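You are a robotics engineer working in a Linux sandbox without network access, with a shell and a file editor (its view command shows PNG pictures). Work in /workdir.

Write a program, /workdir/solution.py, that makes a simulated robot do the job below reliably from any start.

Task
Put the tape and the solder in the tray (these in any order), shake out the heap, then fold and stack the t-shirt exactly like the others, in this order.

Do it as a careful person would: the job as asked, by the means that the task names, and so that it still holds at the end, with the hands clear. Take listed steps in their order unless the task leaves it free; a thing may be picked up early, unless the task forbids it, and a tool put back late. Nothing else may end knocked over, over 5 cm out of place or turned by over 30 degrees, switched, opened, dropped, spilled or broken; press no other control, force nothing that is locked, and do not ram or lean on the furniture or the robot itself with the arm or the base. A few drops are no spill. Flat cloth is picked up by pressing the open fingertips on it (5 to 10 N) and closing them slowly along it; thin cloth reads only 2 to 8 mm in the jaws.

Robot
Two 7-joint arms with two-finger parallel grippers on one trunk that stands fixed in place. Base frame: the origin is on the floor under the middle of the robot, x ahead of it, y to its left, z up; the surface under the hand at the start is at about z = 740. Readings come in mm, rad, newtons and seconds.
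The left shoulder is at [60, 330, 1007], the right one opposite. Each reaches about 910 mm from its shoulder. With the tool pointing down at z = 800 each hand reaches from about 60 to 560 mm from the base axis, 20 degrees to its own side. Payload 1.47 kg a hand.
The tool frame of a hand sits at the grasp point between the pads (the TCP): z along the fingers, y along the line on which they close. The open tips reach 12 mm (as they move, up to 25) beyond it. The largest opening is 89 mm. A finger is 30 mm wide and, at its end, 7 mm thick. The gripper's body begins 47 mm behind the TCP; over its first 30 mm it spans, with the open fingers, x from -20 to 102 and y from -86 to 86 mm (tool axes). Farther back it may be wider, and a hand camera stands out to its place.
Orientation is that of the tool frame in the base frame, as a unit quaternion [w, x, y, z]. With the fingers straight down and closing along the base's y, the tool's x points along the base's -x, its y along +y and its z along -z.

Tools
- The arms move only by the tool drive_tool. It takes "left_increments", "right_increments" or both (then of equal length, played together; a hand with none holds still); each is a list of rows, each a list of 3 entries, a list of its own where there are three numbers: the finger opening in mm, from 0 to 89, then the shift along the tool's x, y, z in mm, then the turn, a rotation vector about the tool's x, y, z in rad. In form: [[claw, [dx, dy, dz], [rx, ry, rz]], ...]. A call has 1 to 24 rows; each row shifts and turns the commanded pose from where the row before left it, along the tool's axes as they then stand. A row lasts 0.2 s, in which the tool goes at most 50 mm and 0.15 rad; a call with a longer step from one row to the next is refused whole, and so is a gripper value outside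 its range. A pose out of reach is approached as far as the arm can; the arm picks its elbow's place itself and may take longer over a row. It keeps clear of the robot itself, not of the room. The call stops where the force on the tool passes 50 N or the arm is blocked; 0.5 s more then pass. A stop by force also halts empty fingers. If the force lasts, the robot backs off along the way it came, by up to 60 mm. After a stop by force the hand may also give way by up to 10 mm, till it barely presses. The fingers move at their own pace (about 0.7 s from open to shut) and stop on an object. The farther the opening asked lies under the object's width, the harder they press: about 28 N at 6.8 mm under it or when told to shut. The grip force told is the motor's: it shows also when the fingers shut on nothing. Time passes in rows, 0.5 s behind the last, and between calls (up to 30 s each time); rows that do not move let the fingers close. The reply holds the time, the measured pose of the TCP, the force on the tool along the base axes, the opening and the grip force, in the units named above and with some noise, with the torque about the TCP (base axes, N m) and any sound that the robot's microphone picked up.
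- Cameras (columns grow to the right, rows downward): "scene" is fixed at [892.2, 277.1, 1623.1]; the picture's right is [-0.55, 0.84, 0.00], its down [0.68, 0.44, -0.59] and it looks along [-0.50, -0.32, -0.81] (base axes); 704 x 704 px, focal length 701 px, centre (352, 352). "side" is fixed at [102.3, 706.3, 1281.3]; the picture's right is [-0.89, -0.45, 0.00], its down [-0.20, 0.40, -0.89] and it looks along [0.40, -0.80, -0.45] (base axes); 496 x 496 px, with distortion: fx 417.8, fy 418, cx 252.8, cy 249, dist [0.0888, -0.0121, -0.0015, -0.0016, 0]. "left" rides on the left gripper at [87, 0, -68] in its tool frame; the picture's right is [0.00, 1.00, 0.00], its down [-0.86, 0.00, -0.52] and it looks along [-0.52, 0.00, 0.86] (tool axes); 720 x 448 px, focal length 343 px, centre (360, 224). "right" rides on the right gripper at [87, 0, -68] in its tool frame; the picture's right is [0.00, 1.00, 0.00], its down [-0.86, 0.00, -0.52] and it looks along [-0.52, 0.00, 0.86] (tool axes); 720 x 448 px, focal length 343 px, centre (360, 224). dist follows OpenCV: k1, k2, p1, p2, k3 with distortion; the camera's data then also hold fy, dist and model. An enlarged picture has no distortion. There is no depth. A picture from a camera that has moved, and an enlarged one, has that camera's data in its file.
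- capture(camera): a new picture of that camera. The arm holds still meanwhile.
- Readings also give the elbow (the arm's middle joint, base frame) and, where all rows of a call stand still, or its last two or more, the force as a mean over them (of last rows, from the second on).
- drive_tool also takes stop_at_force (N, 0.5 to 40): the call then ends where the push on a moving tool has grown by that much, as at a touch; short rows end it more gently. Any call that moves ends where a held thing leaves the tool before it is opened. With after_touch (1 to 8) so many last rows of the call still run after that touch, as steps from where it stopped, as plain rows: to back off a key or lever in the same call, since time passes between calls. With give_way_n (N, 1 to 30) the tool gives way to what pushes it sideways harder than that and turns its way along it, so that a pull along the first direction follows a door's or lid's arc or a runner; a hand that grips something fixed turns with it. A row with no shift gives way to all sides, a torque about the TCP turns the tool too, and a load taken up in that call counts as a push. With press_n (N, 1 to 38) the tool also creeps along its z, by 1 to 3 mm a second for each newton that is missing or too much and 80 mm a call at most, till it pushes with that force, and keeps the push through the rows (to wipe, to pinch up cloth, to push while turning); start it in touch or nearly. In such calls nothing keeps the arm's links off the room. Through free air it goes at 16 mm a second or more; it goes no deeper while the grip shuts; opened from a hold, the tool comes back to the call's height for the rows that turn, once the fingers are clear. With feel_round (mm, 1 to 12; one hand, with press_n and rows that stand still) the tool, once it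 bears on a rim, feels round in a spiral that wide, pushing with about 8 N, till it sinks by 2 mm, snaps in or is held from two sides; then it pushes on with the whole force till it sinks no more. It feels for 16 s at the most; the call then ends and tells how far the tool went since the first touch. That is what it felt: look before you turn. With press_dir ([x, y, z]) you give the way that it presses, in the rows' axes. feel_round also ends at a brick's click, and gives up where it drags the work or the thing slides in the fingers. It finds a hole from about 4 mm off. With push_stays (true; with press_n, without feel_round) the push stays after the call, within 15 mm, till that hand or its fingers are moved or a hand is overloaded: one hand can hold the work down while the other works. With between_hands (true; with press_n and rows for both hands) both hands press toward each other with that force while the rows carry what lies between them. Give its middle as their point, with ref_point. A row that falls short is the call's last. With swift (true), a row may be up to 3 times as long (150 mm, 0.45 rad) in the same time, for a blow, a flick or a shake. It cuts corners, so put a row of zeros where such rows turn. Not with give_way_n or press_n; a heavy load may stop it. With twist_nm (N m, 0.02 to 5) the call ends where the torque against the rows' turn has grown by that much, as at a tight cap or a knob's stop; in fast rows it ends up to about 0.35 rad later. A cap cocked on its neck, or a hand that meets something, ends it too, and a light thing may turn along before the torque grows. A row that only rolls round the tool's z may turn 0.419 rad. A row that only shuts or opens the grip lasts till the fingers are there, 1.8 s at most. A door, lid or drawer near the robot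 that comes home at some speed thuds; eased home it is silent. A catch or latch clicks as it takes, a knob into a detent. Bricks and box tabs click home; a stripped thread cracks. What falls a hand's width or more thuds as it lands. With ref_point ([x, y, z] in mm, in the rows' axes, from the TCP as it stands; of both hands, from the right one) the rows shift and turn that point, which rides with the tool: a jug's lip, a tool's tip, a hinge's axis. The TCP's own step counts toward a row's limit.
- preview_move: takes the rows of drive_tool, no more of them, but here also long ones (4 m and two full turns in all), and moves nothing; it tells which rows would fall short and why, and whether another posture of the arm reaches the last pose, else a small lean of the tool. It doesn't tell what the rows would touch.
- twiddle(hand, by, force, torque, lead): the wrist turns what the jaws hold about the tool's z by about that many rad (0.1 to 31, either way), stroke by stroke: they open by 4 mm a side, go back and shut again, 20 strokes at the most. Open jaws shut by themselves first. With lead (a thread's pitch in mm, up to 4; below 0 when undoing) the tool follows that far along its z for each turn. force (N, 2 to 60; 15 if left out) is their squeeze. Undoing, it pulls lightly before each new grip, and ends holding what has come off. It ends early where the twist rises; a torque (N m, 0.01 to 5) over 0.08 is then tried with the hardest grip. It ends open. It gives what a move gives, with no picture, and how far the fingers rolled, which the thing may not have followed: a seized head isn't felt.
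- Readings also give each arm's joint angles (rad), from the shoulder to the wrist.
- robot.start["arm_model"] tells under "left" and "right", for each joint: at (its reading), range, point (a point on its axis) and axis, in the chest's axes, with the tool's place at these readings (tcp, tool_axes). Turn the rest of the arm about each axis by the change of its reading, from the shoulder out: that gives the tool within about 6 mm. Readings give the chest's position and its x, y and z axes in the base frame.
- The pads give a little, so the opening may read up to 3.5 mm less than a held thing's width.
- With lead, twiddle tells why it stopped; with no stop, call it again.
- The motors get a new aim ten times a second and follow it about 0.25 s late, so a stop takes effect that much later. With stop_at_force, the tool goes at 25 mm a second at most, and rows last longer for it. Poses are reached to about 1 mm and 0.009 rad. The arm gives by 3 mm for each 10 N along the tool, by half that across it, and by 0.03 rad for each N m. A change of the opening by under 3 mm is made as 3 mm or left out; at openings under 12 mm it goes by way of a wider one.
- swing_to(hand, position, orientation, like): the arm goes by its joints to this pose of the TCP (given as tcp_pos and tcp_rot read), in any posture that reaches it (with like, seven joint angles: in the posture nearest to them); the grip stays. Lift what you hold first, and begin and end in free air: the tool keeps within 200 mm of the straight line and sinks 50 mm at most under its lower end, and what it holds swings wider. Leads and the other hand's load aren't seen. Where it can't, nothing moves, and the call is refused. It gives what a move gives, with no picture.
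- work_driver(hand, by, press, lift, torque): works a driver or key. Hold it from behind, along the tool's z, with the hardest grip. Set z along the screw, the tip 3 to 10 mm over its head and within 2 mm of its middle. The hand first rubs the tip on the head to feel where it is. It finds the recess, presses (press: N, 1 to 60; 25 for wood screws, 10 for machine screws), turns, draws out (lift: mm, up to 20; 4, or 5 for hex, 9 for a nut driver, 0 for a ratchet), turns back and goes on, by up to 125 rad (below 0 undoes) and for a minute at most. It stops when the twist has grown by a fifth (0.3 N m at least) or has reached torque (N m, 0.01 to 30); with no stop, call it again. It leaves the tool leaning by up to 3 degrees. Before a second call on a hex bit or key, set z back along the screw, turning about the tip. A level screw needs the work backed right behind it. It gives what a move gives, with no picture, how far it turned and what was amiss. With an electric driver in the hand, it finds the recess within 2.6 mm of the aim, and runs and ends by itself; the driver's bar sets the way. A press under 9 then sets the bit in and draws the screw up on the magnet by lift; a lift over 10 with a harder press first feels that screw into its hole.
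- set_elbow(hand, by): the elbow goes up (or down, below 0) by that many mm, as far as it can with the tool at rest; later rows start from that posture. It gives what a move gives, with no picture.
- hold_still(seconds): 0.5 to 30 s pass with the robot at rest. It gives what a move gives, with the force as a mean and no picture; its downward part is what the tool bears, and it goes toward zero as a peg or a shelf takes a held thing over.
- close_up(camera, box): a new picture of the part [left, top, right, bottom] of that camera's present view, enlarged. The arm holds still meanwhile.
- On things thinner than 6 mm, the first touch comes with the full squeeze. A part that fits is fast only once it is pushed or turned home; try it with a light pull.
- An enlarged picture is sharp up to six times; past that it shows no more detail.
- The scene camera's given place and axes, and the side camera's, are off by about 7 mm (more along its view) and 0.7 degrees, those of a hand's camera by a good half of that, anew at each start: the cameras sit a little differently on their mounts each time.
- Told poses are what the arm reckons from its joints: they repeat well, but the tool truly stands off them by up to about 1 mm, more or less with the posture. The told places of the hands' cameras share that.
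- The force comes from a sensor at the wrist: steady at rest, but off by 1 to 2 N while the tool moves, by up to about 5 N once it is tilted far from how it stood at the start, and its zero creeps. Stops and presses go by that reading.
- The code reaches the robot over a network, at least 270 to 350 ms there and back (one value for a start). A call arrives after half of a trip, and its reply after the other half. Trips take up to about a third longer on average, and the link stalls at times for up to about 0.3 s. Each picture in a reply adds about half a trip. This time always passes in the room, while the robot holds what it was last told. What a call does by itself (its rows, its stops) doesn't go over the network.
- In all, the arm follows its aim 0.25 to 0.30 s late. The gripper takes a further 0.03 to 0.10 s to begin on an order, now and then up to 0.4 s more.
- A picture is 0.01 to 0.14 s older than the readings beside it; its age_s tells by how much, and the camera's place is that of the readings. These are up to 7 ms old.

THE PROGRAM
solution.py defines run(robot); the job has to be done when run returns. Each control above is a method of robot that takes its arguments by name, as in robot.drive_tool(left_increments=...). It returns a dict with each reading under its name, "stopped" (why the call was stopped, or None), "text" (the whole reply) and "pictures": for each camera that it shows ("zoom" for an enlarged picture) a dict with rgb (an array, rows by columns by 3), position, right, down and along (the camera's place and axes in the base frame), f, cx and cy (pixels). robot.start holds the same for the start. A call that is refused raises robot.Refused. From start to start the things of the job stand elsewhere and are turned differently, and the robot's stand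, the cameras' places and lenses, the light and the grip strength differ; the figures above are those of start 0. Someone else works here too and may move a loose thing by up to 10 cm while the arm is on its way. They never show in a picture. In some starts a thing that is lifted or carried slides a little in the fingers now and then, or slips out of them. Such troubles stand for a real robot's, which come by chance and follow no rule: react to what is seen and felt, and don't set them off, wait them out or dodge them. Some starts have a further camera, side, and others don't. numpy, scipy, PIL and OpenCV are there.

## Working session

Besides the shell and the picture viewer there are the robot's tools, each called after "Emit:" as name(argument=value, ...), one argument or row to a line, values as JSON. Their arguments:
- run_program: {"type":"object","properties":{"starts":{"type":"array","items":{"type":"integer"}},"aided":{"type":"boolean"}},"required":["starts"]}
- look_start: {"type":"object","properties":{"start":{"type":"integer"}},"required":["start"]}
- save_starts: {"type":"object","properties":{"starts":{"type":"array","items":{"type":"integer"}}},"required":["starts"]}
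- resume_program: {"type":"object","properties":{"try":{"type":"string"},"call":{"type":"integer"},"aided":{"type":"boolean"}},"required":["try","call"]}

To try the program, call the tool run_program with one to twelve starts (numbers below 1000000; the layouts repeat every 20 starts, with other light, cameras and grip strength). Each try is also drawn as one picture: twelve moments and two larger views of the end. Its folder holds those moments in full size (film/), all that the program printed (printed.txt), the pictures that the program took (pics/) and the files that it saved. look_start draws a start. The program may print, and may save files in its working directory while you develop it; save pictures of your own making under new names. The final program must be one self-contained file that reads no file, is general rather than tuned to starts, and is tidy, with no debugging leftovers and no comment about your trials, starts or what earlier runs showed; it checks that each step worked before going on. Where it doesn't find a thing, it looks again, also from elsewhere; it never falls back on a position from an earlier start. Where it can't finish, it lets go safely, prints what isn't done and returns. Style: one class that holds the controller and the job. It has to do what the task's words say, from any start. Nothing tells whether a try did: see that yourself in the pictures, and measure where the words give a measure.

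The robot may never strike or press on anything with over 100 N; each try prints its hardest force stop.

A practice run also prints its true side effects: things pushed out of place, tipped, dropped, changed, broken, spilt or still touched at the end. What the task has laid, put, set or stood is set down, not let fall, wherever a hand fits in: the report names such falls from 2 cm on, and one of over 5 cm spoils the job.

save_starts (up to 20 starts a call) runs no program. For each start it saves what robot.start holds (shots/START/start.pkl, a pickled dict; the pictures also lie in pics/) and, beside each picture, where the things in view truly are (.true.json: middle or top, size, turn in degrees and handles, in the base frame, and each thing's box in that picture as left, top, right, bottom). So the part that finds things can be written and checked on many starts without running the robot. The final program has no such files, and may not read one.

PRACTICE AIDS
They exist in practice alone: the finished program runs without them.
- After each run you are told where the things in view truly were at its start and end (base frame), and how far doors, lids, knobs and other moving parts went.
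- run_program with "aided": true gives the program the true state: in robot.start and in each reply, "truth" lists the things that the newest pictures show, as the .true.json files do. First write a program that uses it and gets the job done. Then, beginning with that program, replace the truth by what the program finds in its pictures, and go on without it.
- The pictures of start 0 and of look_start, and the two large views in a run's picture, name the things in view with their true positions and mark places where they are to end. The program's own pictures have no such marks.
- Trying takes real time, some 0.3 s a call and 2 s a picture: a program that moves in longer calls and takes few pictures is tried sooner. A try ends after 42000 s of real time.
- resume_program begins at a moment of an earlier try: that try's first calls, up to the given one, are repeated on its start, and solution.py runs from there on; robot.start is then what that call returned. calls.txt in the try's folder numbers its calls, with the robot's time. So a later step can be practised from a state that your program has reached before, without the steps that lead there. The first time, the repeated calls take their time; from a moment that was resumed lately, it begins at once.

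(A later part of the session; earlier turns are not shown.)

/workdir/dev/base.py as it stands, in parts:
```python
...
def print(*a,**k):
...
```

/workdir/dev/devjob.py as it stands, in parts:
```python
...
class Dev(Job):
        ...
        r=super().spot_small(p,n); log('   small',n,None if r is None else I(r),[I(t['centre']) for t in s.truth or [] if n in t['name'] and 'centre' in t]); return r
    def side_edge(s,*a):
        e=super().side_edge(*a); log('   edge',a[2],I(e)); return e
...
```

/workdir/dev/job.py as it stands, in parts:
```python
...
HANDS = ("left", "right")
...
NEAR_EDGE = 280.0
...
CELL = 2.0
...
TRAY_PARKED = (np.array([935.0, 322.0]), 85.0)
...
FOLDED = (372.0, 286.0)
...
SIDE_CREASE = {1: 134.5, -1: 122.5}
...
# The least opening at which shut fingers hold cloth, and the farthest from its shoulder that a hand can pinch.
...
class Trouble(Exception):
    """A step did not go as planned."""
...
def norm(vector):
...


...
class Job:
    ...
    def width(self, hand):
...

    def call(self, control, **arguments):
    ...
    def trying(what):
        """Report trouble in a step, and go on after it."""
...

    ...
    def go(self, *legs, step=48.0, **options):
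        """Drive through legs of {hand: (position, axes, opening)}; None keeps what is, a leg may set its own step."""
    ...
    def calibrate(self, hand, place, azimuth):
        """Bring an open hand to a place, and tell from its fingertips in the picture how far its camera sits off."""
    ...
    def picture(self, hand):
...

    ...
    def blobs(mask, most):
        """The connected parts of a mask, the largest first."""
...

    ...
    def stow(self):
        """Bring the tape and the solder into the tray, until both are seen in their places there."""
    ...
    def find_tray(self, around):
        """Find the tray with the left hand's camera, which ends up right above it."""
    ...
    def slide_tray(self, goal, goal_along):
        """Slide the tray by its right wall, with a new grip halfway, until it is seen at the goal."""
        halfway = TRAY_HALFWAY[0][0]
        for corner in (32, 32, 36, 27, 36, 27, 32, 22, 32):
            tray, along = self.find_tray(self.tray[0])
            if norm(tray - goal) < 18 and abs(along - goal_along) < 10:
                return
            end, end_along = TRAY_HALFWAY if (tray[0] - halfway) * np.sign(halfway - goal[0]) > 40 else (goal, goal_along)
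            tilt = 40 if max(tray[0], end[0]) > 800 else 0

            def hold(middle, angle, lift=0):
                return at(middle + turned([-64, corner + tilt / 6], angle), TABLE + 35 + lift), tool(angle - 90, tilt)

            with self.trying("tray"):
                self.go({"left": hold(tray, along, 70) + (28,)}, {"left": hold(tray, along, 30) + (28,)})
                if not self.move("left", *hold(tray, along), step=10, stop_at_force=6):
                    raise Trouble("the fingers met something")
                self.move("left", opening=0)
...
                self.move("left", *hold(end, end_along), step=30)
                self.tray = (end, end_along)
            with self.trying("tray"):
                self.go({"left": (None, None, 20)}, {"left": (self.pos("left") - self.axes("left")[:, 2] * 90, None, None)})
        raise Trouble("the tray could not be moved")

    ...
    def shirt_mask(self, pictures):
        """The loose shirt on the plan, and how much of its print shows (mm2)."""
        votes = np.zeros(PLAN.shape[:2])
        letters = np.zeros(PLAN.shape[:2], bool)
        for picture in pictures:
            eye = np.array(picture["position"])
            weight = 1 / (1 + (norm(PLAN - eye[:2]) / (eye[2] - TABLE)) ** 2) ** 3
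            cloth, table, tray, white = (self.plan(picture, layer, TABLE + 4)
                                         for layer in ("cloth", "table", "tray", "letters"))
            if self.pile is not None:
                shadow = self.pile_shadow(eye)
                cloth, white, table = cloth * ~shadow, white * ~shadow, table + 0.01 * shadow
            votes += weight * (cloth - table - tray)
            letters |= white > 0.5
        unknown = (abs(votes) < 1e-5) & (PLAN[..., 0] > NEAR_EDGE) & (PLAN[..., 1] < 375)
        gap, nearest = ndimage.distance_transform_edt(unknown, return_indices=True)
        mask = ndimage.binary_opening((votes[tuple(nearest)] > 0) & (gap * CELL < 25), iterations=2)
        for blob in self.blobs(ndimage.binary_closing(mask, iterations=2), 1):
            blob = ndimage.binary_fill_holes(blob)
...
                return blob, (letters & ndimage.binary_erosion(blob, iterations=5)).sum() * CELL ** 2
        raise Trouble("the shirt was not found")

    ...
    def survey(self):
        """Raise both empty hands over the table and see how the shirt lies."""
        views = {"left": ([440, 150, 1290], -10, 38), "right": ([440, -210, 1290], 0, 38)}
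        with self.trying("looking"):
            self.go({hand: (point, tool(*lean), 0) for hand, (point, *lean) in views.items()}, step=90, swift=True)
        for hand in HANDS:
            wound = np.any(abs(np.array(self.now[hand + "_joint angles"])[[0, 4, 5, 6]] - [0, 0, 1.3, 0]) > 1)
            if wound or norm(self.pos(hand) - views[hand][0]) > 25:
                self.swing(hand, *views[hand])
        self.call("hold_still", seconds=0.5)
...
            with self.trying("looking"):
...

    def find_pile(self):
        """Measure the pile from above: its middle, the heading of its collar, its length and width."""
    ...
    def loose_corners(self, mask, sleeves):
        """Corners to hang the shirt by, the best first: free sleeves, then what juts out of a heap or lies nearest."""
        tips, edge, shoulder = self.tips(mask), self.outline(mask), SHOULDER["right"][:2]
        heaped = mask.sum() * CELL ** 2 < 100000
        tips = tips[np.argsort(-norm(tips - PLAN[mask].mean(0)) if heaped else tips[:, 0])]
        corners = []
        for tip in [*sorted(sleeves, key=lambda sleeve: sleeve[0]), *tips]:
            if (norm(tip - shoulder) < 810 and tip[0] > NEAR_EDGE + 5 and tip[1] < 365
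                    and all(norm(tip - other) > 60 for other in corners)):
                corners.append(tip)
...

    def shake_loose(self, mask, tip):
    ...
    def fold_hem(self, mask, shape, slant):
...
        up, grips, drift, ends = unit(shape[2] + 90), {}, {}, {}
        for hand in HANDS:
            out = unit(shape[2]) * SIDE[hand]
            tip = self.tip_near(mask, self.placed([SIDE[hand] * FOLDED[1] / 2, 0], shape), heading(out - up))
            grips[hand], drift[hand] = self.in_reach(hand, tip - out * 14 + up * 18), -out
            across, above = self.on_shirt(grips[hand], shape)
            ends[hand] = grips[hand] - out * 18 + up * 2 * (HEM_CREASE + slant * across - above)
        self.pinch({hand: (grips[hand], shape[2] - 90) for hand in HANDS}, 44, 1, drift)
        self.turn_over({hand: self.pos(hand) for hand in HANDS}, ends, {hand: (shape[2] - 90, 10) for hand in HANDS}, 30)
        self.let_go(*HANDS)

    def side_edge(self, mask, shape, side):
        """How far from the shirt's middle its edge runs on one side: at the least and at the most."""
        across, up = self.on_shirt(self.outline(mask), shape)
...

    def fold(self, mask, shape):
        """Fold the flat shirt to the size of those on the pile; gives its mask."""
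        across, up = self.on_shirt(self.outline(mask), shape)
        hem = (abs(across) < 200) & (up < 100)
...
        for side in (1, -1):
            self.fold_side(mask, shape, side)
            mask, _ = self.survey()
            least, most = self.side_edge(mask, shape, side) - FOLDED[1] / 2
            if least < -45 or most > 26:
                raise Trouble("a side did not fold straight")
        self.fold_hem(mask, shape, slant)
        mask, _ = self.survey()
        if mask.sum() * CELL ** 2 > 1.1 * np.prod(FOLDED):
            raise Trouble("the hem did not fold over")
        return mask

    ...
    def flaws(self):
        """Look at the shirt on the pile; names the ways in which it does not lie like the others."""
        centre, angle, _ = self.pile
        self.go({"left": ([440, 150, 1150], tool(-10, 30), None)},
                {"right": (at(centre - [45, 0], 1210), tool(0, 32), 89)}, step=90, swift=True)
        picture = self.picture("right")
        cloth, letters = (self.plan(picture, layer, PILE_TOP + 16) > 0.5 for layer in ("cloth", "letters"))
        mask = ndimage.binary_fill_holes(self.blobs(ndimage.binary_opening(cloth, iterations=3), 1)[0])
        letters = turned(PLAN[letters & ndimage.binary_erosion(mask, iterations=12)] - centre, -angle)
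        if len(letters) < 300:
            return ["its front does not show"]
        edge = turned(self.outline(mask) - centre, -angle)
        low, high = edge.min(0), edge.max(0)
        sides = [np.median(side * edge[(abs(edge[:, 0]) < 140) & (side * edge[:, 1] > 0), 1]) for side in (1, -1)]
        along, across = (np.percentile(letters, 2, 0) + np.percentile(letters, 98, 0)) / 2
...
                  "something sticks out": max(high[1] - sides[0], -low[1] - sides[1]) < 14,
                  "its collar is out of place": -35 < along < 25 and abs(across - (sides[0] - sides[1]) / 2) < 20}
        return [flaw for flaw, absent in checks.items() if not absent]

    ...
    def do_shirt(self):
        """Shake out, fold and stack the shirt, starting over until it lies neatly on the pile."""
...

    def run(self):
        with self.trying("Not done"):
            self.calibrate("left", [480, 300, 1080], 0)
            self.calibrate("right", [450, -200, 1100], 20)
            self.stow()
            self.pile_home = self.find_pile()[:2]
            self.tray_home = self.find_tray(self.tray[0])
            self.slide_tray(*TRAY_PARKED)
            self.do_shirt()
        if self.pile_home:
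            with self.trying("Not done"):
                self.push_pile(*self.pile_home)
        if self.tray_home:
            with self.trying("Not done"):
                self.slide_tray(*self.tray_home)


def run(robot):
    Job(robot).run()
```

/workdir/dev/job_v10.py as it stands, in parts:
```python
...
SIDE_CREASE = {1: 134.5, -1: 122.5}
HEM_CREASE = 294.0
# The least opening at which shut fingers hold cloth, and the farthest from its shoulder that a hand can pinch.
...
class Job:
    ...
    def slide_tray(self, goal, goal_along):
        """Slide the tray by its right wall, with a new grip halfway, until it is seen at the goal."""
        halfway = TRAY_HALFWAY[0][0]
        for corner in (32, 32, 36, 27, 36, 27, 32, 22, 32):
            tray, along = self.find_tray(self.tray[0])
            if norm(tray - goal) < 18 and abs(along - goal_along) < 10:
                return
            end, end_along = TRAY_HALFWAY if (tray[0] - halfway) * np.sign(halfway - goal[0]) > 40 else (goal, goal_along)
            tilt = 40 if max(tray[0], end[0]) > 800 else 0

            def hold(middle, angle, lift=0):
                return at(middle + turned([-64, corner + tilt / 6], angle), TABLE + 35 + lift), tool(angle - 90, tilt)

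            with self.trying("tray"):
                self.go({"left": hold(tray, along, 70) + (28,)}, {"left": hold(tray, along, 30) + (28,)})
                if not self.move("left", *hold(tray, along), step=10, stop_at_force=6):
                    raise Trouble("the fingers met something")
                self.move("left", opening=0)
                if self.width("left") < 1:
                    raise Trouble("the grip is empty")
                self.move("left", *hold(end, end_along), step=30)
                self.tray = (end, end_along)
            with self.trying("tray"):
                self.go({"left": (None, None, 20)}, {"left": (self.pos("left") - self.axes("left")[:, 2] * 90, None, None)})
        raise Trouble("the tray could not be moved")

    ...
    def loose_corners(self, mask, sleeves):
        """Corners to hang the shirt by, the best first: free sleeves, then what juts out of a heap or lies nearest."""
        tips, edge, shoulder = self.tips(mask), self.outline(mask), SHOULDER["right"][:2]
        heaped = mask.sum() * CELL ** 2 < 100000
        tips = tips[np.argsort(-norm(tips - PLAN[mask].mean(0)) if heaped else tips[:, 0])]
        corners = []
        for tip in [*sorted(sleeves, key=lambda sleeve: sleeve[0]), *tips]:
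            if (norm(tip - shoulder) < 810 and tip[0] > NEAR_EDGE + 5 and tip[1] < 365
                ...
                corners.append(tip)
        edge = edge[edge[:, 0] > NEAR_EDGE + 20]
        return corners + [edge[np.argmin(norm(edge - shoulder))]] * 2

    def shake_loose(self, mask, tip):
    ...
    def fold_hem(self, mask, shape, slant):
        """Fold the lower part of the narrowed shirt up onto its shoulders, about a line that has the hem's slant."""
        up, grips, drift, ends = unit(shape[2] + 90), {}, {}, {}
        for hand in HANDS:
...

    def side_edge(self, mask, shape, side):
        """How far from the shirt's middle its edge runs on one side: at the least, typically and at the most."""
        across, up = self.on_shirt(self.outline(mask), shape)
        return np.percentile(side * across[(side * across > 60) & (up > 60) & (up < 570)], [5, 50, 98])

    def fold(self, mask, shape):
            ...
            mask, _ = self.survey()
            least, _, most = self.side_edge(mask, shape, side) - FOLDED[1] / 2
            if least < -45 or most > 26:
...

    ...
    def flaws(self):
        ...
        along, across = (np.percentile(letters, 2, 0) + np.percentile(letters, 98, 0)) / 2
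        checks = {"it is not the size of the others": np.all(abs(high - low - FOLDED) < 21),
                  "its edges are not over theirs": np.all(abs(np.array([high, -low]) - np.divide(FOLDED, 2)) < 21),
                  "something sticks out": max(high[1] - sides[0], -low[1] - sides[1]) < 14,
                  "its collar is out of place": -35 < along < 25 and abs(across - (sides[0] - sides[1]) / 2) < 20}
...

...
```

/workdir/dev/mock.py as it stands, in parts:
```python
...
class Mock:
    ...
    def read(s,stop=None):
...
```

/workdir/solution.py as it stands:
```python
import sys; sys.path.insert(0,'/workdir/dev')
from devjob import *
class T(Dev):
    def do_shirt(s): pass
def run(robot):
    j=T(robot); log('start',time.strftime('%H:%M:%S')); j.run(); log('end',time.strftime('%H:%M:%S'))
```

```bash
cd /workdir; cp dev/job.py dev/job_v10.py; python - <<'EOF'
s=open('dev/job.py').read()
def rep(a,b):
    global s
    assert s.count(a)==1,(s.count(a),a)
    s=s.replace(a,b)
rep("HEM_CREASE = 294.0","HEM_CREASE = 288.0")
rep('''        """Fold the lower part of the narrowed shirt up onto its shoulders, about a line that has the hem's slant."""''',
    '''        """Fold the lower part of the narrowed shirt up onto its shoulders, about a line of the given slant."""''')
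rep('''        slant = np.polyfit(across[hem], up[hem], 1)[0]
''','''        slant = np.polyfit(across[hem], up[hem], 1)[0] / 2 - 0.03
''')
rep('''        checks = {"it is not the size of the others": np.all(abs(high - low - FOLDED) < 21),
                  "its edges are not over theirs": np.all(abs(np.array([high, -low]) - np.divide(FOLDED, 2)) < 21),
''','''        larger, beyond = high - low - FOLDED, np.array([high, -low]) - np.divide(FOLDED, 2)
        checks = {"it is not the size of the others": np.all(abs(larger) < 21),
                  "its edges are not over theirs": np.all((beyond > -21) & (beyond < 16)),
''')
rep('''        for blob in self.blobs(ndimage.binary_closing(mask, iterations=2), 1):
            blob = ndimage.binary_fill_holes(blob)
            return blob, (letters & ndimage.binary_erosion(blob, iterations=5)).sum() * CELL ** 2
''','''        for blob in self.blobs(ndimage.binary_closing(mask, iterations=2), 1):
            blob = ndimage.binary_fill_holes(blob)
            if blob.sum() * CELL ** 2 > 5000:
                return blob, (letters & ndimage.binary_erosion(blob, iterations=5)).sum() * CELL ** 2
''')
rep('''        self.call("hold_still", seconds=0.5)
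        return self.shirt_mask([self.picture(hand) for hand in HANDS])
''','''        self.call("hold_still", seconds=0.5)
        pictures = [self.picture(hand) for hand in HANDS]
        for shift in ([0, -140, 0], [0, 120, 0]):
            with self.trying("looking"):
                return self.shirt_mask(pictures)
            self.go({hand: (np.add(point, shift), None, None) for hand, (point, *_) in views.items()})
            pictures = [self.picture(hand) for hand in HANDS]
        return self.shirt_mask(pictures)
''')
rep('''                if self.width("left") < 1:
                    raise Trouble("the grip is empty")
''','''                if not 1 < self.width("left") < 6:
                    raise Trouble("the wall is not between the fingers")
''')
rep('''        return np.percentile(side * across[(side * across > 60) & (up > 60) & (up < 570)], [5, 50, 98])
''','''        edge = side * across[(side * across > 60) & (up > 60) & (up < 570)]
        if not len(edge):
            raise Trouble("the shirt was drawn aside")
        return np.percentile(edge, [5, 98])
''')
rep('''at the least, typically and at the most."""''','''at the least and at the most."""''')
rep("least, _, most = self.side_edge","least, most = self.side_edge")
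rep('''        edge = edge[edge[:, 0] > NEAR_EDGE + 20]
        return corners + [edge[np.argmin(norm(edge - shoulder))]] * 2
''','''        return corners + [edge[np.argmin(norm(edge - shoulder) + 1000 * (edge[:, 0] < NEAR_EDGE + 20))]] * 2
''')
open('dev/job.py','w').write(s)
EOF
grep -n "w[0-9.]* F" runs/042_start1/log.txt | grep slide_tray | awk '{print $0}' | cut -c1-160 | head -30; for d in runs/042*; do grep -h "slide_tray 1 " $d/log.txt | grep -o "w[0-9.]*" | tr '\n' ' '; echo; done
```

```text
74:53 slide_tray/find_tray 7 r83(+2) c86.4  l[561,230,1058] w88.7 F[0,0,-1] q[0.8,-0.3,-0.6,2.2,-0.0,0.7,-0.3] 
76:55 slide_tray/find_tray 4 r85(+1) c90.2  l[423,143,961] w88.7 F[1,0,0] q[0.7,-0.5,-0.2,2.7,-0.3,0.4,0.2] 
79:57 run/slide_tray 5 r87(+1) c92.8  l[422,71,804] w27.6 F[0,0,0] q[0.8,0.2,-0.2,2.3,0.1,0.6,0.1] 
80:58 run/slide_tray 3 r89(+1) c94.9  l[422,71,776] w27.6 F[0,0,0] q[0.8,0.3,-0.2,2.3,0.1,0.5,0.1] 
81:59 run/slide_tray 1 r90(+1) c96.4  l[421,71,776] w2.8 F[0,0,0] q[0.8,0.3,-0.2,2.3,0.1,0.5,0.1] 
82:60 run/slide_tray 12 r96(+5) c99.7  l[698,255,776] w2.8 F[-1,1,4] q[0.3,0.8,-0.3,1.4,0.3,0.9,-0.1] 
83:61 run/slide_tray 3 r98(+2) c101.8  l[697,254,865] w20.1 F[0,0,0] q[0.3,0.7,-0.3,1.4,0.2,1.1,-0.1] 
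84:62 slide_tray/find_tray 8 r100(+2) c105.1  l[561,232,1060] w20.1 F[0,0,0] q[0.5,0.1,-0.3,1.6,0.0,1.4,0.1] 
86:64 slide_tray/find_tray 4 r104(+2) c110.0  l[675,295,960] w88.7 F[0,0,-1] q[0.4,0.2,-0.3,2.0,0.2,0.4,-0.1] 
89:66 run/slide_tray 4 r107(+2) c113.0  l[690,254,805] w27.6 F[0,0,-1] q[0.0,0.6,0.2,2.1,0.4,-0.3,-0.4] 
90:67 run/slide_tray 4 r108(+1) c115.2  l[691,254,775] w27.6 F[1,0,0] q[0.0,0.7,0.2,2.1,0.4,-0.3,-0.4] 
91:68 run/slide_tray 1 r110(+2) c116.7  l[691,255,775] w2.8 F[1,1,-1] q[0.0,0.7,0.2,2.1,0.4,-0.3,-0.4] 
92:69 run/slide_tray 7 r114(+4) c119.0  l[891,261,776] w2.8 F[-1,0,0] q[0.2,1.2,-0.1,0.9,0.3,0.3,-0.2] 
93:70 run/slide_tray 3 r116(+2) c120.8  l[833,267,844] w20.1 F[1,1,0] q[0.2,0.9,-0.1,1.4,0.4,0.1,-0.3] 
94:71 slide_tray/find_tray 11 r118(+2) c123.9  l[561,230,1061] w20.1 F[1,0,-1] q[0.5,-0.3,-0.3,2.4,-0.4,0.4,0.4] 
96:73 slide_tray/find_tray 8 r121(+2) c128.7  l[876,295,961] w88.7 F[0,0,0] q[0.2,0.9,-0.2,1.1,0.3,0.5,-0.1] 
102:77 slide_tray/find_tray 10 r126(+3) c135.4  l[560,230,1059] w88.7 F[0,0,0] q[0.5,-0.3,-0.3,2.4,-0.5,0.4,0.5] 
104:79 slide_tray/find_tray 7 r129(+2) c140.0  l[874,294,961] w88.7 F[0,0,-1] q[0.2,0.8,-0.2,1.1,0.3,0.5,-0.1] 
107:81 run/slide_tray 4 r132(+1) c142.4  l[890,261,804] w27.6 F[0,1,-1] q[0.2,1.2,-0.1,1.0,0.3,0.3,-0.2] 
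108:82 run/slide_tray 3 r134(+2) c145.2  l[891,261,775] w27.6 F[1,1,0] q[0.2,1.2,-0.1,0.9,0.3,0.3,-0.2] 
109:83 run/slide_tray 1 r136(+2) c146.7  l[891,261,775] w2.8 F[1,1,0] q[0.2,1.2,-0.1,0.9,0.3,0.3,-0.2] 
110:84 run/slide_tray 7 r140(+4) c149.0  l[691,255,775] w2.8 F[1,0,1] q[0.0,0.7,0.2,2.1,0.4,-0.3,-0.4] 
111:85 run/slide_tray 3 r141(+2) c150.8  l[632,262,842] w20.1 F[0,0,-1] q[0.0,0.4,0.2,2.4,0.4,-0.3,-0.4] 
112:86 slide_tray/find_tray 7 r143(+1) c153.3  l[560,230,1060] w20.1 F[0,0,-1] q[0.7,-0.4,-0.5,2.4,-0.5,0.4,0.5] 
114:88 slide_tray/find_tray 4 r145(+1) c156.4  l[675,296,960] w88.7 F[0,0,-1] q[0.4,0.2,-0.3,2.0,0.1,0.4,-0.1] 
117:90 run/slide_tray 5 r147(+1) c159.0  l[696,257,804] w27.6 F[0,0,-1] q[0.3,0.8,-0.2,1.4,0.2,1.0,-0.1] 
118:91 run/slide_tray 3 r148(+1) c161.0  l[697,256,776] w27.6 F[0,0,0] q[0.3,0.8,-0.2,1.4,0.2,0.9,-0.1] 
119:92 run/slide_tray 1 r150(+1) c162.5  l[697,256,776] w2.8 F[0,0,1] q[0.3,0.8,-0.2,1.4,0.2,0.9,-0.1] 
120:93 run/slide_tray 12 r155(+5) c165.7  l[421,71,776] w2.8 F[2,1,4] q[0.8,0.3,-0.1,2.3,0.1,0.5,0.1] 
121:94 run/slide_tray 3 r159(+4) c168.3  l[421,72,863] w20.1 F[0,0,0] q[0.8,0.1,-0.1,2.3,0.0,0.8,0.2] 
w2.8 w2.8 w2.8 w2.8 
w2.8 w2.8 w2.8 w2.8 
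w2.9 w2.9 w2.9 w2.9 
w2.9 w3.2 w2.9 w2.9 
w2.8 w3.2 w2.8 w2.8 
w2.8 w2.8 w3.2 w2.8 
w2.8 w2.8 w2.8 w2.8 
w2.8 w2.8 w2.8 w2.8 
w2.8 w2.8 w2.8 w2.8 
w2.9 w2.9 w2.9 w2.9 
w2.8 w2.8 w2.8 w2.8 
w2.7 w2.7 w2.7 w2.7 
```

```bash
cd /workdir; python - <<'EOF'
s=open('dev/job.py').read()
def rep(a,b):
    global s
    assert s.count(a)==1,(s.count(a),a)
    s=s.replace(a,b)
rep('np.all(abs(larger) < 21),','np.all((larger > -17) & (larger < 21)),')
i=s.index('    def run(self):'); k=s.index('def run(robot):')
s=s[:i]+'''    def run(self):
        """Do the steps in their order, then put back what had to be moved to make room."""
        undone = ["putting the tape and the solder in the tray", "shaking out, folding and stacking the t-shirt"]
        with self.trying("giving up"):
            self.calibrate("left", [480, 300, 1080], 0)
            self.calibrate("right", [450, -200, 1100], 20)
            self.stow()
            undone.pop(0)
            self.pile_home = self.find_pile()[:2]
            self.tray_home = self.find_tray(self.tray[0])
            self.slide_tray(*TRAY_PARKED)
            self.do_shirt()
            undone.pop(0)
        for thing, put_back, home in (("pile", self.push_pile, self.pile_home), ("tray", self.slide_tray, self.tray_home)):
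            if home:
                undone.append(f"putting the {thing} back")
                with self.trying("giving up"):
                    put_back(*home)
                    undone.pop()
        print("Not done: " + "; ".join(undone) if undone else "The job is done.")


'''+s[k:]
open('dev/job.py','w').write(s)
EOF
python -c "import ast;ast.parse(open('dev/job.py').read())"; awk 'length>122' dev/job.py | wc -l; sed -i 's/def side_edge(s,\*a):/def side_edge(s,*a):/' dev/devjob.py; cp dev/job.py solution.py; cp dev/job.py dev/job_v10.py; python -c "import solution"; df -h /workdir | tail -1; du -sh runs
```

```text
7
/dev/vda        252G  2.5G   79G   4% /
857M	runs
```

Emit:
run_program(
  starts=[40,41,42,43,44,45,46,47,48,49,50,51],
  aided=false,
)

```text
start 40: the program ran to its end; ended at 922 s after 370 calls; force stops 0; side effects: none; picture: runs/043_start40/film.png
truly, at the start (base frame, mm): tape middle [350.0, -37.0, 749.0], turned -94.0 degrees; tray top [410.0, 95.0, 744.0], turned -107.0 degrees; solder middle [402.0, -437.0, 752.0], turned 97.0 degrees; red t-shirt middle [641.0, -241.0, 793.0], its own corners (two of the hem, then the upper outer ends) [[736.0, -268.0, 742.0], [687.0, -249.0, 741.0], [739.0, -159.0, 753.0], [719.0, -193.0, 744.0]], the middle of its top edge [617.0, -242.0, 833.0], 12% lying open; tray middle [410.0, 95.0, 753.0], turned -107.0 degrees
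truly, at the end (base frame, mm): tape middle [417.0, 118.0, 753.0], turned -93.0 degrees; tray top [411.0, 94.0, 744.0], turned -107.0 degrees; solder middle [418.0, 58.0, 756.0], turned 98.0 degrees; red t-shirt middle [493.0, -693.0, 793.0], its own corners (two of the hem, then the upper outer ends) [[596.0, -609.0, 781.0], [602.0, -782.0, 783.0], [613.0, -766.0, 785.0], [586.0, -666.0, 785.0]], the middle of its top edge [691.0, -672.0, 780.0], 30% lying open; tray middle [411.0, 94.0, 753.0], turned -107.0 degrees; folded red t-shirt middle [504.0, -686.0, 769.0], turned -85.0 degrees
shirt: it is not the size of the others, its edges are not over theirs, something sticks out
looking: the shirt was not found
looking: the shirt was not found
on the table: the shirt was not found
The job is done.

start 41: the program ran to its end; ended at 461 s after 200 calls; force stops 0; side effects: none; picture: runs/043_start41/film.png
truly, at the start (base frame, mm): tape middle [370.0, -86.0, 749.0], turned -104.0 degrees; tray top [475.0, 119.0, 744.0], turned -115.0 degrees; solder middle [386.0, -460.0, 752.0], turned 97.0 degrees; red t-shirt middle [641.0, -240.0, 793.0], its own corners (two of the hem, then the upper outer ends) [[736.0, -268.0, 742.0], [687.0, -249.0, 741.0], [739.0, -159.0, 753.0], [719.0, -193.0, 744.0]], the middle of its top edge [617.0, -242.0, 833.0], 12% lying open; tray middle [475.0, 119.0, 753.0], turned -115.0 degrees
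truly, at the end (base frame, mm): tape middle [488.0, 141.0, 753.0], turned -103.0 degrees; tray top [475.0, 116.0, 744.0], turned -114.0 degrees; solder middle [479.0, 81.0, 756.0], turned 100.0 degrees; red t-shirt middle [524.0, -685.0, 795.0], its own corners (two of the hem, then the upper outer ends) [[643.0, -627.0, 791.0], [638.0, -784.0, 783.0], [623.0, -724.0, 803.0], [624.0, -599.0, 798.0]], the middle of its top edge [715.0, -679.0, 781.0], 29% lying open; tray middle [475.0, 116.0, 753.0], turned -114.0 degrees; folded red t-shirt middle [544.0, -682.0, 769.0], turned -88.0 degrees
The job is done.

start 42: the program ran to its end; ended at 532 s after 230 calls; force stops 0; side effects: none; picture: runs/043_start42/film.png
truly, at the start (base frame, mm): tape middle [349.0, -93.0, 749.0], turned -103.0 degrees; tray top [475.0, 88.0, 744.0], turned -73.0 degrees; solder middle [385.0, -419.0, 752.0], turned 61.0 degrees; red t-shirt middle [646.0, -241.0, 779.0], its own corners (two of the hem, then the upper outer ends) [[774.0, -246.0, 742.0], [634.0, -276.0, 741.0], [749.0, -134.0, 742.0], [731.0, -309.0, 741.0]], the middle of its top edge [511.0, -209.0, 744.0], 13% lying open; tray middle [475.0, 88.0, 753.0], turned -73.0 degrees
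truly, at the end (base frame, mm): tape middle [470.0, 114.0, 753.0], turned -102.0 degrees; tray top [478.0, 89.0, 744.0], turned -72.0 degrees; solder middle [505.0, 64.0, 756.0], turned 48.0 degrees; red t-shirt middle [523.0, -664.0, 794.0], its own corners (two of the hem, then the upper outer ends) [[643.0, -611.0, 784.0], [604.0, -724.0, 793.0], [632.0, -731.0, 801.0], [627.0, -584.0, 797.0]], the middle of its top edge [722.0, -661.0, 781.0], 29% lying open; tray middle [478.0, 89.0, 753.0], turned -72.0 degrees; folded red t-shirt middle [540.0, -662.0, 769.0], turned -91.0 degrees
solder: stopped in row 11 (right hand): the held thing left the tool; the commanded pose is now the measured one
The job is done.

start 43: the program ran to its end; ended at 986 s after 392 calls; force stops 0; side effects: none; picture: runs/043_start43/film.png
truly, at the start (base frame, mm): tape middle [376.0, -89.0, 749.0], turned -97.0 degrees; tray top [442.0, 77.0, 744.0], turned -104.0 degrees; solder middle [362.0, -452.0, 752.0], turned 119.0 degrees; red t-shirt middle [641.0, -241.0, 793.0], its own corners (two of the hem, then the upper outer ends) [[736.0, -268.0, 742.0], [687.0, -249.0, 741.0], [739.0, -159.0, 753.0], [719.0, -193.0, 744.0]], the middle of its top edge [617.0, -242.0, 833.0], 12% lying open; tray middle [442.0, 77.0, 753.0], turned -104.0 degrees
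truly, at the end (base frame, mm): tape middle [443.0, 101.0, 753.0], turned -95.0 degrees; tray top [442.0, 76.0, 744.0], turned -103.0 degrees; solder middle [449.0, 44.0, 756.0], turned 121.0 degrees; red t-shirt middle [513.0, -698.0, 793.0], its own corners (two of the hem, then the upper outer ends) [[626.0, -651.0, 786.0], [610.0, -809.0, 787.0], [631.0, -826.0, 782.0], [616.0, -624.0, 799.0]], the middle of its top edge [708.0, -690.0, 781.0], 30% lying open; tray middle [442.0, 76.0, 753.0], turned -103.0 degrees; folded red t-shirt middle [528.0, -695.0, 769.0], turned -94.0 degrees
shirt: it is not the size of the others, its edges are not over theirs, something sticks out, its collar is out of place
looking: the shirt was not found
looking: the shirt was not found
on the table: the shirt was not found
The job is done.

start 44: the program ran to its end; ended at 490 s after 214 calls; force stops 0; side effects: none; picture: runs/043_start44/film.png
truly, at the start (base frame, mm): tape middle [354.0, -44.0, 749.0], turned -87.0 degrees; tray top [465.0, 98.0, 744.0], turned -80.0 degrees; solder middle [350.0, -426.0, 752.0], turned 119.0 degrees; red t-shirt middle [646.0, -241.0, 779.0], its own corners (two of the hem, then the upper outer ends) [[774.0, -246.0, 742.0], [634.0, -275.0, 741.0], [749.0, -133.0, 742.0], [731.0, -308.0, 741.0]], the middle of its top edge [512.0, -209.0, 744.0], 13% lying open; tray middle [465.0, 98.0, 753.0], turned -80.0 degrees
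truly, at the end (base frame, mm): tape middle [458.0, 122.0, 753.0], turned -86.0 degrees; tray top [466.0, 98.0, 744.0], turned -79.0 degrees; solder middle [488.0, 67.0, 756.0], turned 119.0 degrees; red t-shirt middle [478.0, -672.0, 793.0], its own corners (two of the hem, then the upper outer ends) [[590.0, -602.0, 784.0], [598.0, -740.0, 785.0], [563.0, -730.0, 809.0], [582.0, -575.0, 797.0]], the middle of its top edge [668.0, -679.0, 782.0], 29% lying open; tray middle [466.0, 98.0, 753.0], turned -79.0 degrees; folded red t-shirt middle [501.0, -667.0, 769.0], turned -89.0 degrees
The job is done.

start 45: the program ran to its end; ended at 452 s after 201 calls; force stops 0; side effects: none; picture: runs/043_start45/film.png
truly, at the start (base frame, mm): tape middle [345.0, -86.0, 749.0], turned -66.0 degrees; tray top [458.0, 103.0, 744.0], turned -74.0 degrees; solder middle [369.0, -415.0, 752.0], turned 102.0 degrees; red t-shirt middle [651.0, -219.0, 793.0], its own corners (two of the hem, then the upper outer ends) [[556.0, -192.0, 742.0], [605.0, -210.0, 741.0], [553.0, -300.0, 753.0], [573.0, -267.0, 744.0]], the middle of its top edge [675.0, -217.0, 833.0], 12% lying open; tray middle [458.0, 103.0, 753.0], turned -74.0 degrees
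truly, at the end (base frame, mm): tape middle [446.0, 126.0, 753.0], turned -64.0 degrees; tray top [457.0, 100.0, 744.0], turned -74.0 degrees; solder middle [482.0, 76.0, 756.0], turned 102.0 degrees; red t-shirt middle [535.0, -677.0, 793.0], its own corners (two of the hem, then the upper outer ends) [[669.0, -617.0, 783.0], [623.0, -786.0, 780.0], [638.0, -776.0, 786.0], [635.0, -633.0, 793.0]], the middle of its top edge [731.0, -679.0, 781.0], 30% lying open; tray middle [457.0, 100.0, 753.0], turned -74.0 degrees; folded red t-shirt middle [553.0, -668.0, 769.0], turned -95.0 degrees
The job is done.

start 46: the program ran to its end; ended at 519 s after 230 calls; force stops 0; side effects: none; picture: runs/043_start46/film.png
truly, at the start (base frame, mm): tape middle [348.0, -52.0, 749.0], turned -59.0 degrees; tray top [418.0, 139.0, 744.0], turned -67.0 degrees; solder middle [367.0, -414.0, 752.0], turned 96.0 degrees; red t-shirt middle [646.0, -219.0, 779.0], its own corners (two of the hem, then the upper outer ends) [[518.0, -214.0, 742.0], [658.0, -184.0, 741.0], [543.0, -326.0, 742.0], [561.0, -151.0, 741.0]], the middle of its top edge [781.0, -251.0, 744.0], 13% lying open; tray middle [418.0, 139.0, 753.0], turned -67.0 degrees
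truly, at the end (base frame, mm): tape middle [409.0, 167.0, 753.0], turned -58.0 degrees; tray top [420.0, 142.0, 744.0], turned -66.0 degrees; solder middle [450.0, 119.0, 756.0], turned 76.0 degrees; red t-shirt middle [521.0, -676.0, 795.0], its own corners (two of the hem, then the upper outer ends) [[595.0, -606.0, 782.0], [631.0, -730.0, 791.0], [654.0, -735.0, 786.0], [583.0, -548.0, 781.0]], the middle of its top edge [708.0, -613.0, 781.0], 29% lying open; tray middle [420.0, 142.0, 753.0], turned -66.0 degrees; folded red t-shirt middle [541.0, -667.0, 769.0], turned -76.0 degrees
solder: stopped in row 11 (right hand): the held thing left the tool; the commanded pose is now the measured one
The job is done.

start 47: the program ran to its end; ended at 471 s after 212 calls; force stops 0; side effects: none; picture: runs/043_start47/film.png
truly, at the start (base frame, mm): tape middle [380.0, -46.0, 749.0], turned -57.0 degrees; tray top [406.0, 91.0, 744.0], turned -99.0 degrees; solder middle [405.0, -417.0, 752.0], turned 90.0 degrees; red t-shirt middle [651.0, -219.0, 793.0], its own corners (two of the hem, then the upper outer ends) [[556.0, -192.0, 742.0], [605.0, -211.0, 741.0], [553.0, -301.0, 753.0], [573.0, -267.0, 744.0]], the middle of its top edge [675.0, -218.0, 833.0], 12% lying open; tray middle [406.0, 91.0, 753.0], turned -99.0 degrees
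truly, at the end (base frame, mm): tape middle [413.0, 116.0, 753.0], turned -56.0 degrees; tray top [409.0, 90.0, 744.0], turned -98.0 degrees; solder middle [422.0, 56.0, 756.0], turned 88.0 degrees; red t-shirt middle [522.0, -695.0, 793.0], its own corners (two of the hem, then the upper outer ends) [[625.0, -625.0, 786.0], [618.0, -768.0, 787.0], [653.0, -806.0, 780.0], [617.0, -628.0, 796.0]], the middle of its top edge [715.0, -666.0, 781.0], 31% lying open; tray middle [409.0, 90.0, 753.0], turned -98.0 degrees; folded red t-shirt middle [539.0, -688.0, 769.0], turned -84.0 degrees
solder: the grip is empty
The job is done.

start 48: the program ran to its end; ended at 472 s after 209 calls; force stops 0; side effects: none; picture: runs/043_start48/film.png
truly, at the start (base frame, mm): tape middle [365.0, -44.0, 749.0], turned -76.0 degrees; tray top [404.0, 90.0, 744.0], turned -80.0 degrees; solder middle [379.0, -450.0, 752.0], turned 110.0 degrees; red t-shirt middle [646.0, -219.0, 779.0], its own corners (two of the hem, then the upper outer ends) [[518.0, -214.0, 742.0], [658.0, -184.0, 741.0], [543.0, -326.0, 742.0], [561.0, -151.0, 741.0]], the middle of its top edge [781.0, -251.0, 744.0], 13% lying open; tray middle [404.0, 90.0, 753.0], turned -80.0 degrees
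truly, at the end (base frame, mm): tape middle [401.0, 117.0, 753.0], turned -76.0 degrees; tray top [406.0, 90.0, 744.0], turned -79.0 degrees; solder middle [430.0, 65.0, 756.0], turned 110.0 degrees; red t-shirt middle [499.0, -661.0, 794.0], its own corners (two of the hem, then the upper outer ends) [[600.0, -601.0, 792.0], [595.0, -765.0, 782.0], [620.0, -748.0, 783.0], [590.0, -544.0, 792.0]], the middle of its top edge [697.0, -646.0, 781.0], 29% lying open; tray middle [406.0, 90.0, 753.0], turned -79.0 degrees; folded red t-shirt middle [516.0, -663.0, 769.0], turned -90.0 degrees
shaking out: the right hand holds no cloth
The job is done.

start 49: the program ran to its end; ended at 463 s after 199 calls; force stops 0; side effects: none; picture: runs/043_start49/film.png
truly, at the start (base frame, mm): tape middle [337.0, -50.0, 749.0], turned -81.0 degrees; tray top [459.0, 87.0, 744.0], turned -75.0 degrees; solder middle [388.0, -409.0, 752.0], turned 103.0 degrees; red t-shirt middle [646.0, -219.0, 779.0], its own corners (two of the hem, then the upper outer ends) [[518.0, -214.0, 742.0], [658.0, -184.0, 741.0], [543.0, -326.0, 742.0], [561.0, -151.0, 741.0]], the middle of its top edge [781.0, -251.0, 744.0], 13% lying open; tray middle [459.0, 87.0, 753.0], turned -75.0 degrees
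truly, at the end (base frame, mm): tape middle [455.0, 109.0, 753.0], turned -81.0 degrees; tray top [462.0, 87.0, 744.0], turned -75.0 degrees; solder middle [487.0, 59.0, 756.0], turned 102.0 degrees; red t-shirt middle [514.0, -678.0, 794.0], its own corners (two of the hem, then the upper outer ends) [[620.0, -625.0, 782.0], [607.0, -730.0, 784.0], [613.0, -784.0, 780.0], [614.0, -574.0, 792.0]], the middle of its top edge [712.0, -678.0, 781.0], 29% lying open; tray middle [462.0, 87.0, 753.0], turned -75.0 degrees; folded red t-shirt middle [533.0, -665.0, 769.0], turned -90.0 degrees
The job is done.

start 50: the program ran to its end; ended at 460 s after 210 calls; force stops 0; side effects: none; picture: runs/043_start50/film.png
truly, at the start (base frame, mm): tape middle [380.0, -84.0, 749.0], turned -94.0 degrees; tray top [399.0, 81.0, 744.0], turned -108.0 degrees; solder middle [353.0, -474.0, 752.0], turned 111.0 degrees; red t-shirt middle [646.0, -219.0, 779.0], its own corners (two of the hem, then the upper outer ends) [[518.0, -214.0, 742.0], [658.0, -184.0, 741.0], [543.0, -326.0, 742.0], [561.0, -151.0, 741.0]], the middle of its top edge [781.0, -251.0, 744.0], 13% lying open; tray middle [399.0, 81.0, 753.0], turned -108.0 degrees
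truly, at the end (base frame, mm): tape middle [405.0, 104.0, 753.0], turned -93.0 degrees; tray top [398.0, 79.0, 744.0], turned -108.0 degrees; solder middle [405.0, 40.0, 756.0], turned 111.0 degrees; red t-shirt middle [493.0, -701.0, 795.0], its own corners (two of the hem, then the upper outer ends) [[605.0, -633.0, 783.0], [605.0, -762.0, 783.0], [601.0, -794.0, 796.0], [601.0, -631.0, 795.0]], the middle of its top edge [677.0, -701.0, 781.0], 28% lying open; tray middle [398.0, 79.0, 753.0], turned -108.0 degrees; folded red t-shirt middle [509.0, -702.0, 769.0], turned -89.0 degrees
shaking out: the right hand holds no cloth
The job is done.

start 51: the program ran to its end; ended at 855 s after 362 calls; force stops 0; side effects: none; picture: runs/043_start51/film.png
truly, at the start (base frame, mm): tape middle [356.0, -37.0, 749.0], turned -68.0 degrees; tray top [418.0, 134.0, 744.0], turned -107.0 degrees; solder middle [377.0, -440.0, 752.0], turned 84.0 degrees; red t-shirt middle [641.0, -241.0, 793.0], its own corners (two of the hem, then the upper outer ends) [[736.0, -268.0, 742.0], [687.0, -249.0, 741.0], [739.0, -159.0, 753.0], [719.0, -193.0, 744.0]], the middle of its top edge [617.0, -242.0, 833.0], 12% lying open; tray middle [418.0, 134.0, 753.0], turned -107.0 degrees
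truly, at the end (base frame, mm): tape middle [427.0, 156.0, 753.0], turned -67.0 degrees; tray top [420.0, 131.0, 744.0], turned -106.0 degrees; solder middle [429.0, 95.0, 756.0], turned 86.0 degrees; red t-shirt middle [474.0, -696.0, 793.0], its own corners (two of the hem, then the upper outer ends) [[586.0, -622.0, 800.0], [575.0, -764.0, 781.0], [575.0, -726.0, 786.0], [579.0, -657.0, 788.0]], the middle of its top edge [671.0, -692.0, 779.0], 30% lying open; tray middle [420.0, 131.0, 753.0], turned -106.0 degrees; folded red t-shirt middle [484.0, -689.0, 769.0], turned -88.0 degrees
shirt: its edges are not over theirs, its collar is out of place
looking: the shirt was not found
looking: the shirt was not found
on the table: the shirt was not found
The job is done.
```

```bash
cd /workdir; ls runs/043_start41 runs/043_start41/film; ls runs/043_start41/pics | tr '\n' ' '; cat dev/over.py; cat dev/overall2.py
```

```text
runs/043_start41:
calls.txt
film
film.png
pics
printed.txt
solution.py

runs/043_start41/film:
00_0s.png
01_24s.png
02_50s.png
03_68s.png
04_93s.png
05_122s.png
06_159s.png
07_202s.png
08_256s.png
09_304s.png
10_380s.png
11_461s.png
000_left.json 000_left.png 000_right.json 000_right.png 000_scene.json 000_scene.png 000_side.json 000_side.png 001_left.json 001_left.png 003_left.json 003_left.png 005_right.json 005_right.png 007_right.json 007_right.png 008_right.json 008_right.png 011_right.json 011_right.png 012_right.json 012_right.png 015_right.json 015_right.png 028_right.json 028_right.png 029_right.json 029_right.png 030_right.json 030_right.png 033_right.json 033_right.png 035_right.json 035_right.png 038_right.json 038_right.png 051_right.json 051_right.png 052_right.json 052_right.png 053_right.json 053_right.png 056_right.json 056_right.png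 061_left.json 061_left.png 066_left.json 066_left.png 078_left.json 078_left.png 090_left.json 090_left.png 093_left.json 093_left.png 094_right.json 094_right.png 103_left.json 103_left.png 115_left.json 115_left.png 116_right.json 116_right.png 127_left.json 127_left.png 128_right.json 128_right.png 140_left.json 140_left.png 141_right.json 141_right.png 153_left.json 153_left.png 154_right.json 154_right.png 165_left.json 165_left.png 166_right.json 166_right.png 177_left.json 177_left.png 178_right.json 178_right.png 180_right.json 180_right.png 186_right.json 186_right.png 191_right.json 191_right.png 195_left.json 195_left.png 196_right.json 196_right.png 204_right.json 204_right.png 206_right.json 206_right.png 212_right.json 212_right.png 217_right.json 217_right.png 222_left.json 222_left.png 231_left.json 231_left.png 241_left.json 241_left.png """over.py out  pile_pic shirt_pic [more pairs]: shirt picture in the pile's frame with the pile's outline"""
import sys; sys.path.insert(0,'/workdir/dev')
from show import *
def frame_view(p,c,a,z,s=0.8):
    u,v=np.meshgrid(np.arange(220,-220,-s),np.arange(250,-250,-s)); P=c+turned(np.stack([v,u],-1),a)
    ray=np.dstack([P,np.full(P.shape[:2],z)])-np.array(p['position']); d=ray@np.array(p['along'])
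    mx=p['f']*(ray@np.array(p['right']))/d+p['cx']-.5; my=p['f']*(ray@np.array(p['down']))/d+p['cy']-.5
    return cv2.remap(p['rgb'],mx.astype(np.float32),my.astype(np.float32),cv2.INTER_CUBIC)[...,::-1].copy()
def pile_of(j,p,z=769):
    best=None
    for blob in j.blobs(ndimage.binary_opening(j.plan(p,'cloth',z)>.5,iterations=3),3):
        c,s,a=cv2.minAreaRect(j.outline(blob).astype(np.float32))
        if 260<min(s)<350 and 340<max(s)<440: return np.array(c),wrap(a,90),np.array([max(s),min(s)])
def overlay(f0,f1,z=785):
    j=Job(Fake()); p0,p1=(j.sorted_colours(load(f),'right') for f in (f0,f1)); c,a,sz=pile_of(j,p0)
    im=frame_view(p1,c,a,z); im=np.clip((im/255.)**1.15*330,0,255).astype(np.uint8)
    for m,col in ((0,(255,255,0)),(15,(0,255,255)),(-25,(255,128,0))):
        h=sz/2+m; cv2.rectangle(im,(int((220-h[1])/.8),int((250-h[0])/.8)),(int((220+h[1])/.8),int((250+h[0])/.8)),col,1)
    return im,sz
if __name__=='__main__':
    ims=[];labs=[]
    for f0,f1 in zip(sys.argv[2::2],sys.argv[3::2]):
        im,sz=overlay(f0,f1); ims.append(im); labs.append(f1[5:-4]+str(np.round(sz)))
    cv2.imwrite(sys.argv[1],mont(ims,3,None,labs))
"""overall2.py out batch...: overlays of every stacking of a batch (from neat.pkl)"""
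import sys,pickle; sys.path.insert(0,'/workdir/dev')
from over import *
D=pickle.load(open('dev/neat.pkl','rb')); ims=[];labs=[]
for d in sorted(D):
    if not any(d.startswith('runs/'+b) for b in sys.argv[2:]): continue
    for i,r in enumerate(D[d]):
        if 'pics' not in r or not r['prt'].any() or abs(r['prt']).max()<2.5 and r['near']<175: continue
        j=Job(Fake()); p0,p1=(j.sorted_colours(load(f),'right') for f in r['pics']); c,a,sz=pile_of(j,p0)
        im=frame_view(p1,c,a,790); im=np.clip((im/255.)**1.15*330,0,255).astype(np.uint8)
        for m,col in ((0,(255,255,0)),(25,(0,255,255))):
            h=np.array([186,143])+m; cv2.rectangle(im,(int((220-h[1])/.8),int((250-h[0])/.8)),(int((220+h[1])/.8),int((250+h[0])/.8)),col,1)
        ims.append(im[20:-20,30:-30]); labs.append(d[5:]+'.%d'%i)
cv2.imwrite(sys.argv[1],mont(ims,5,380,labs))
```

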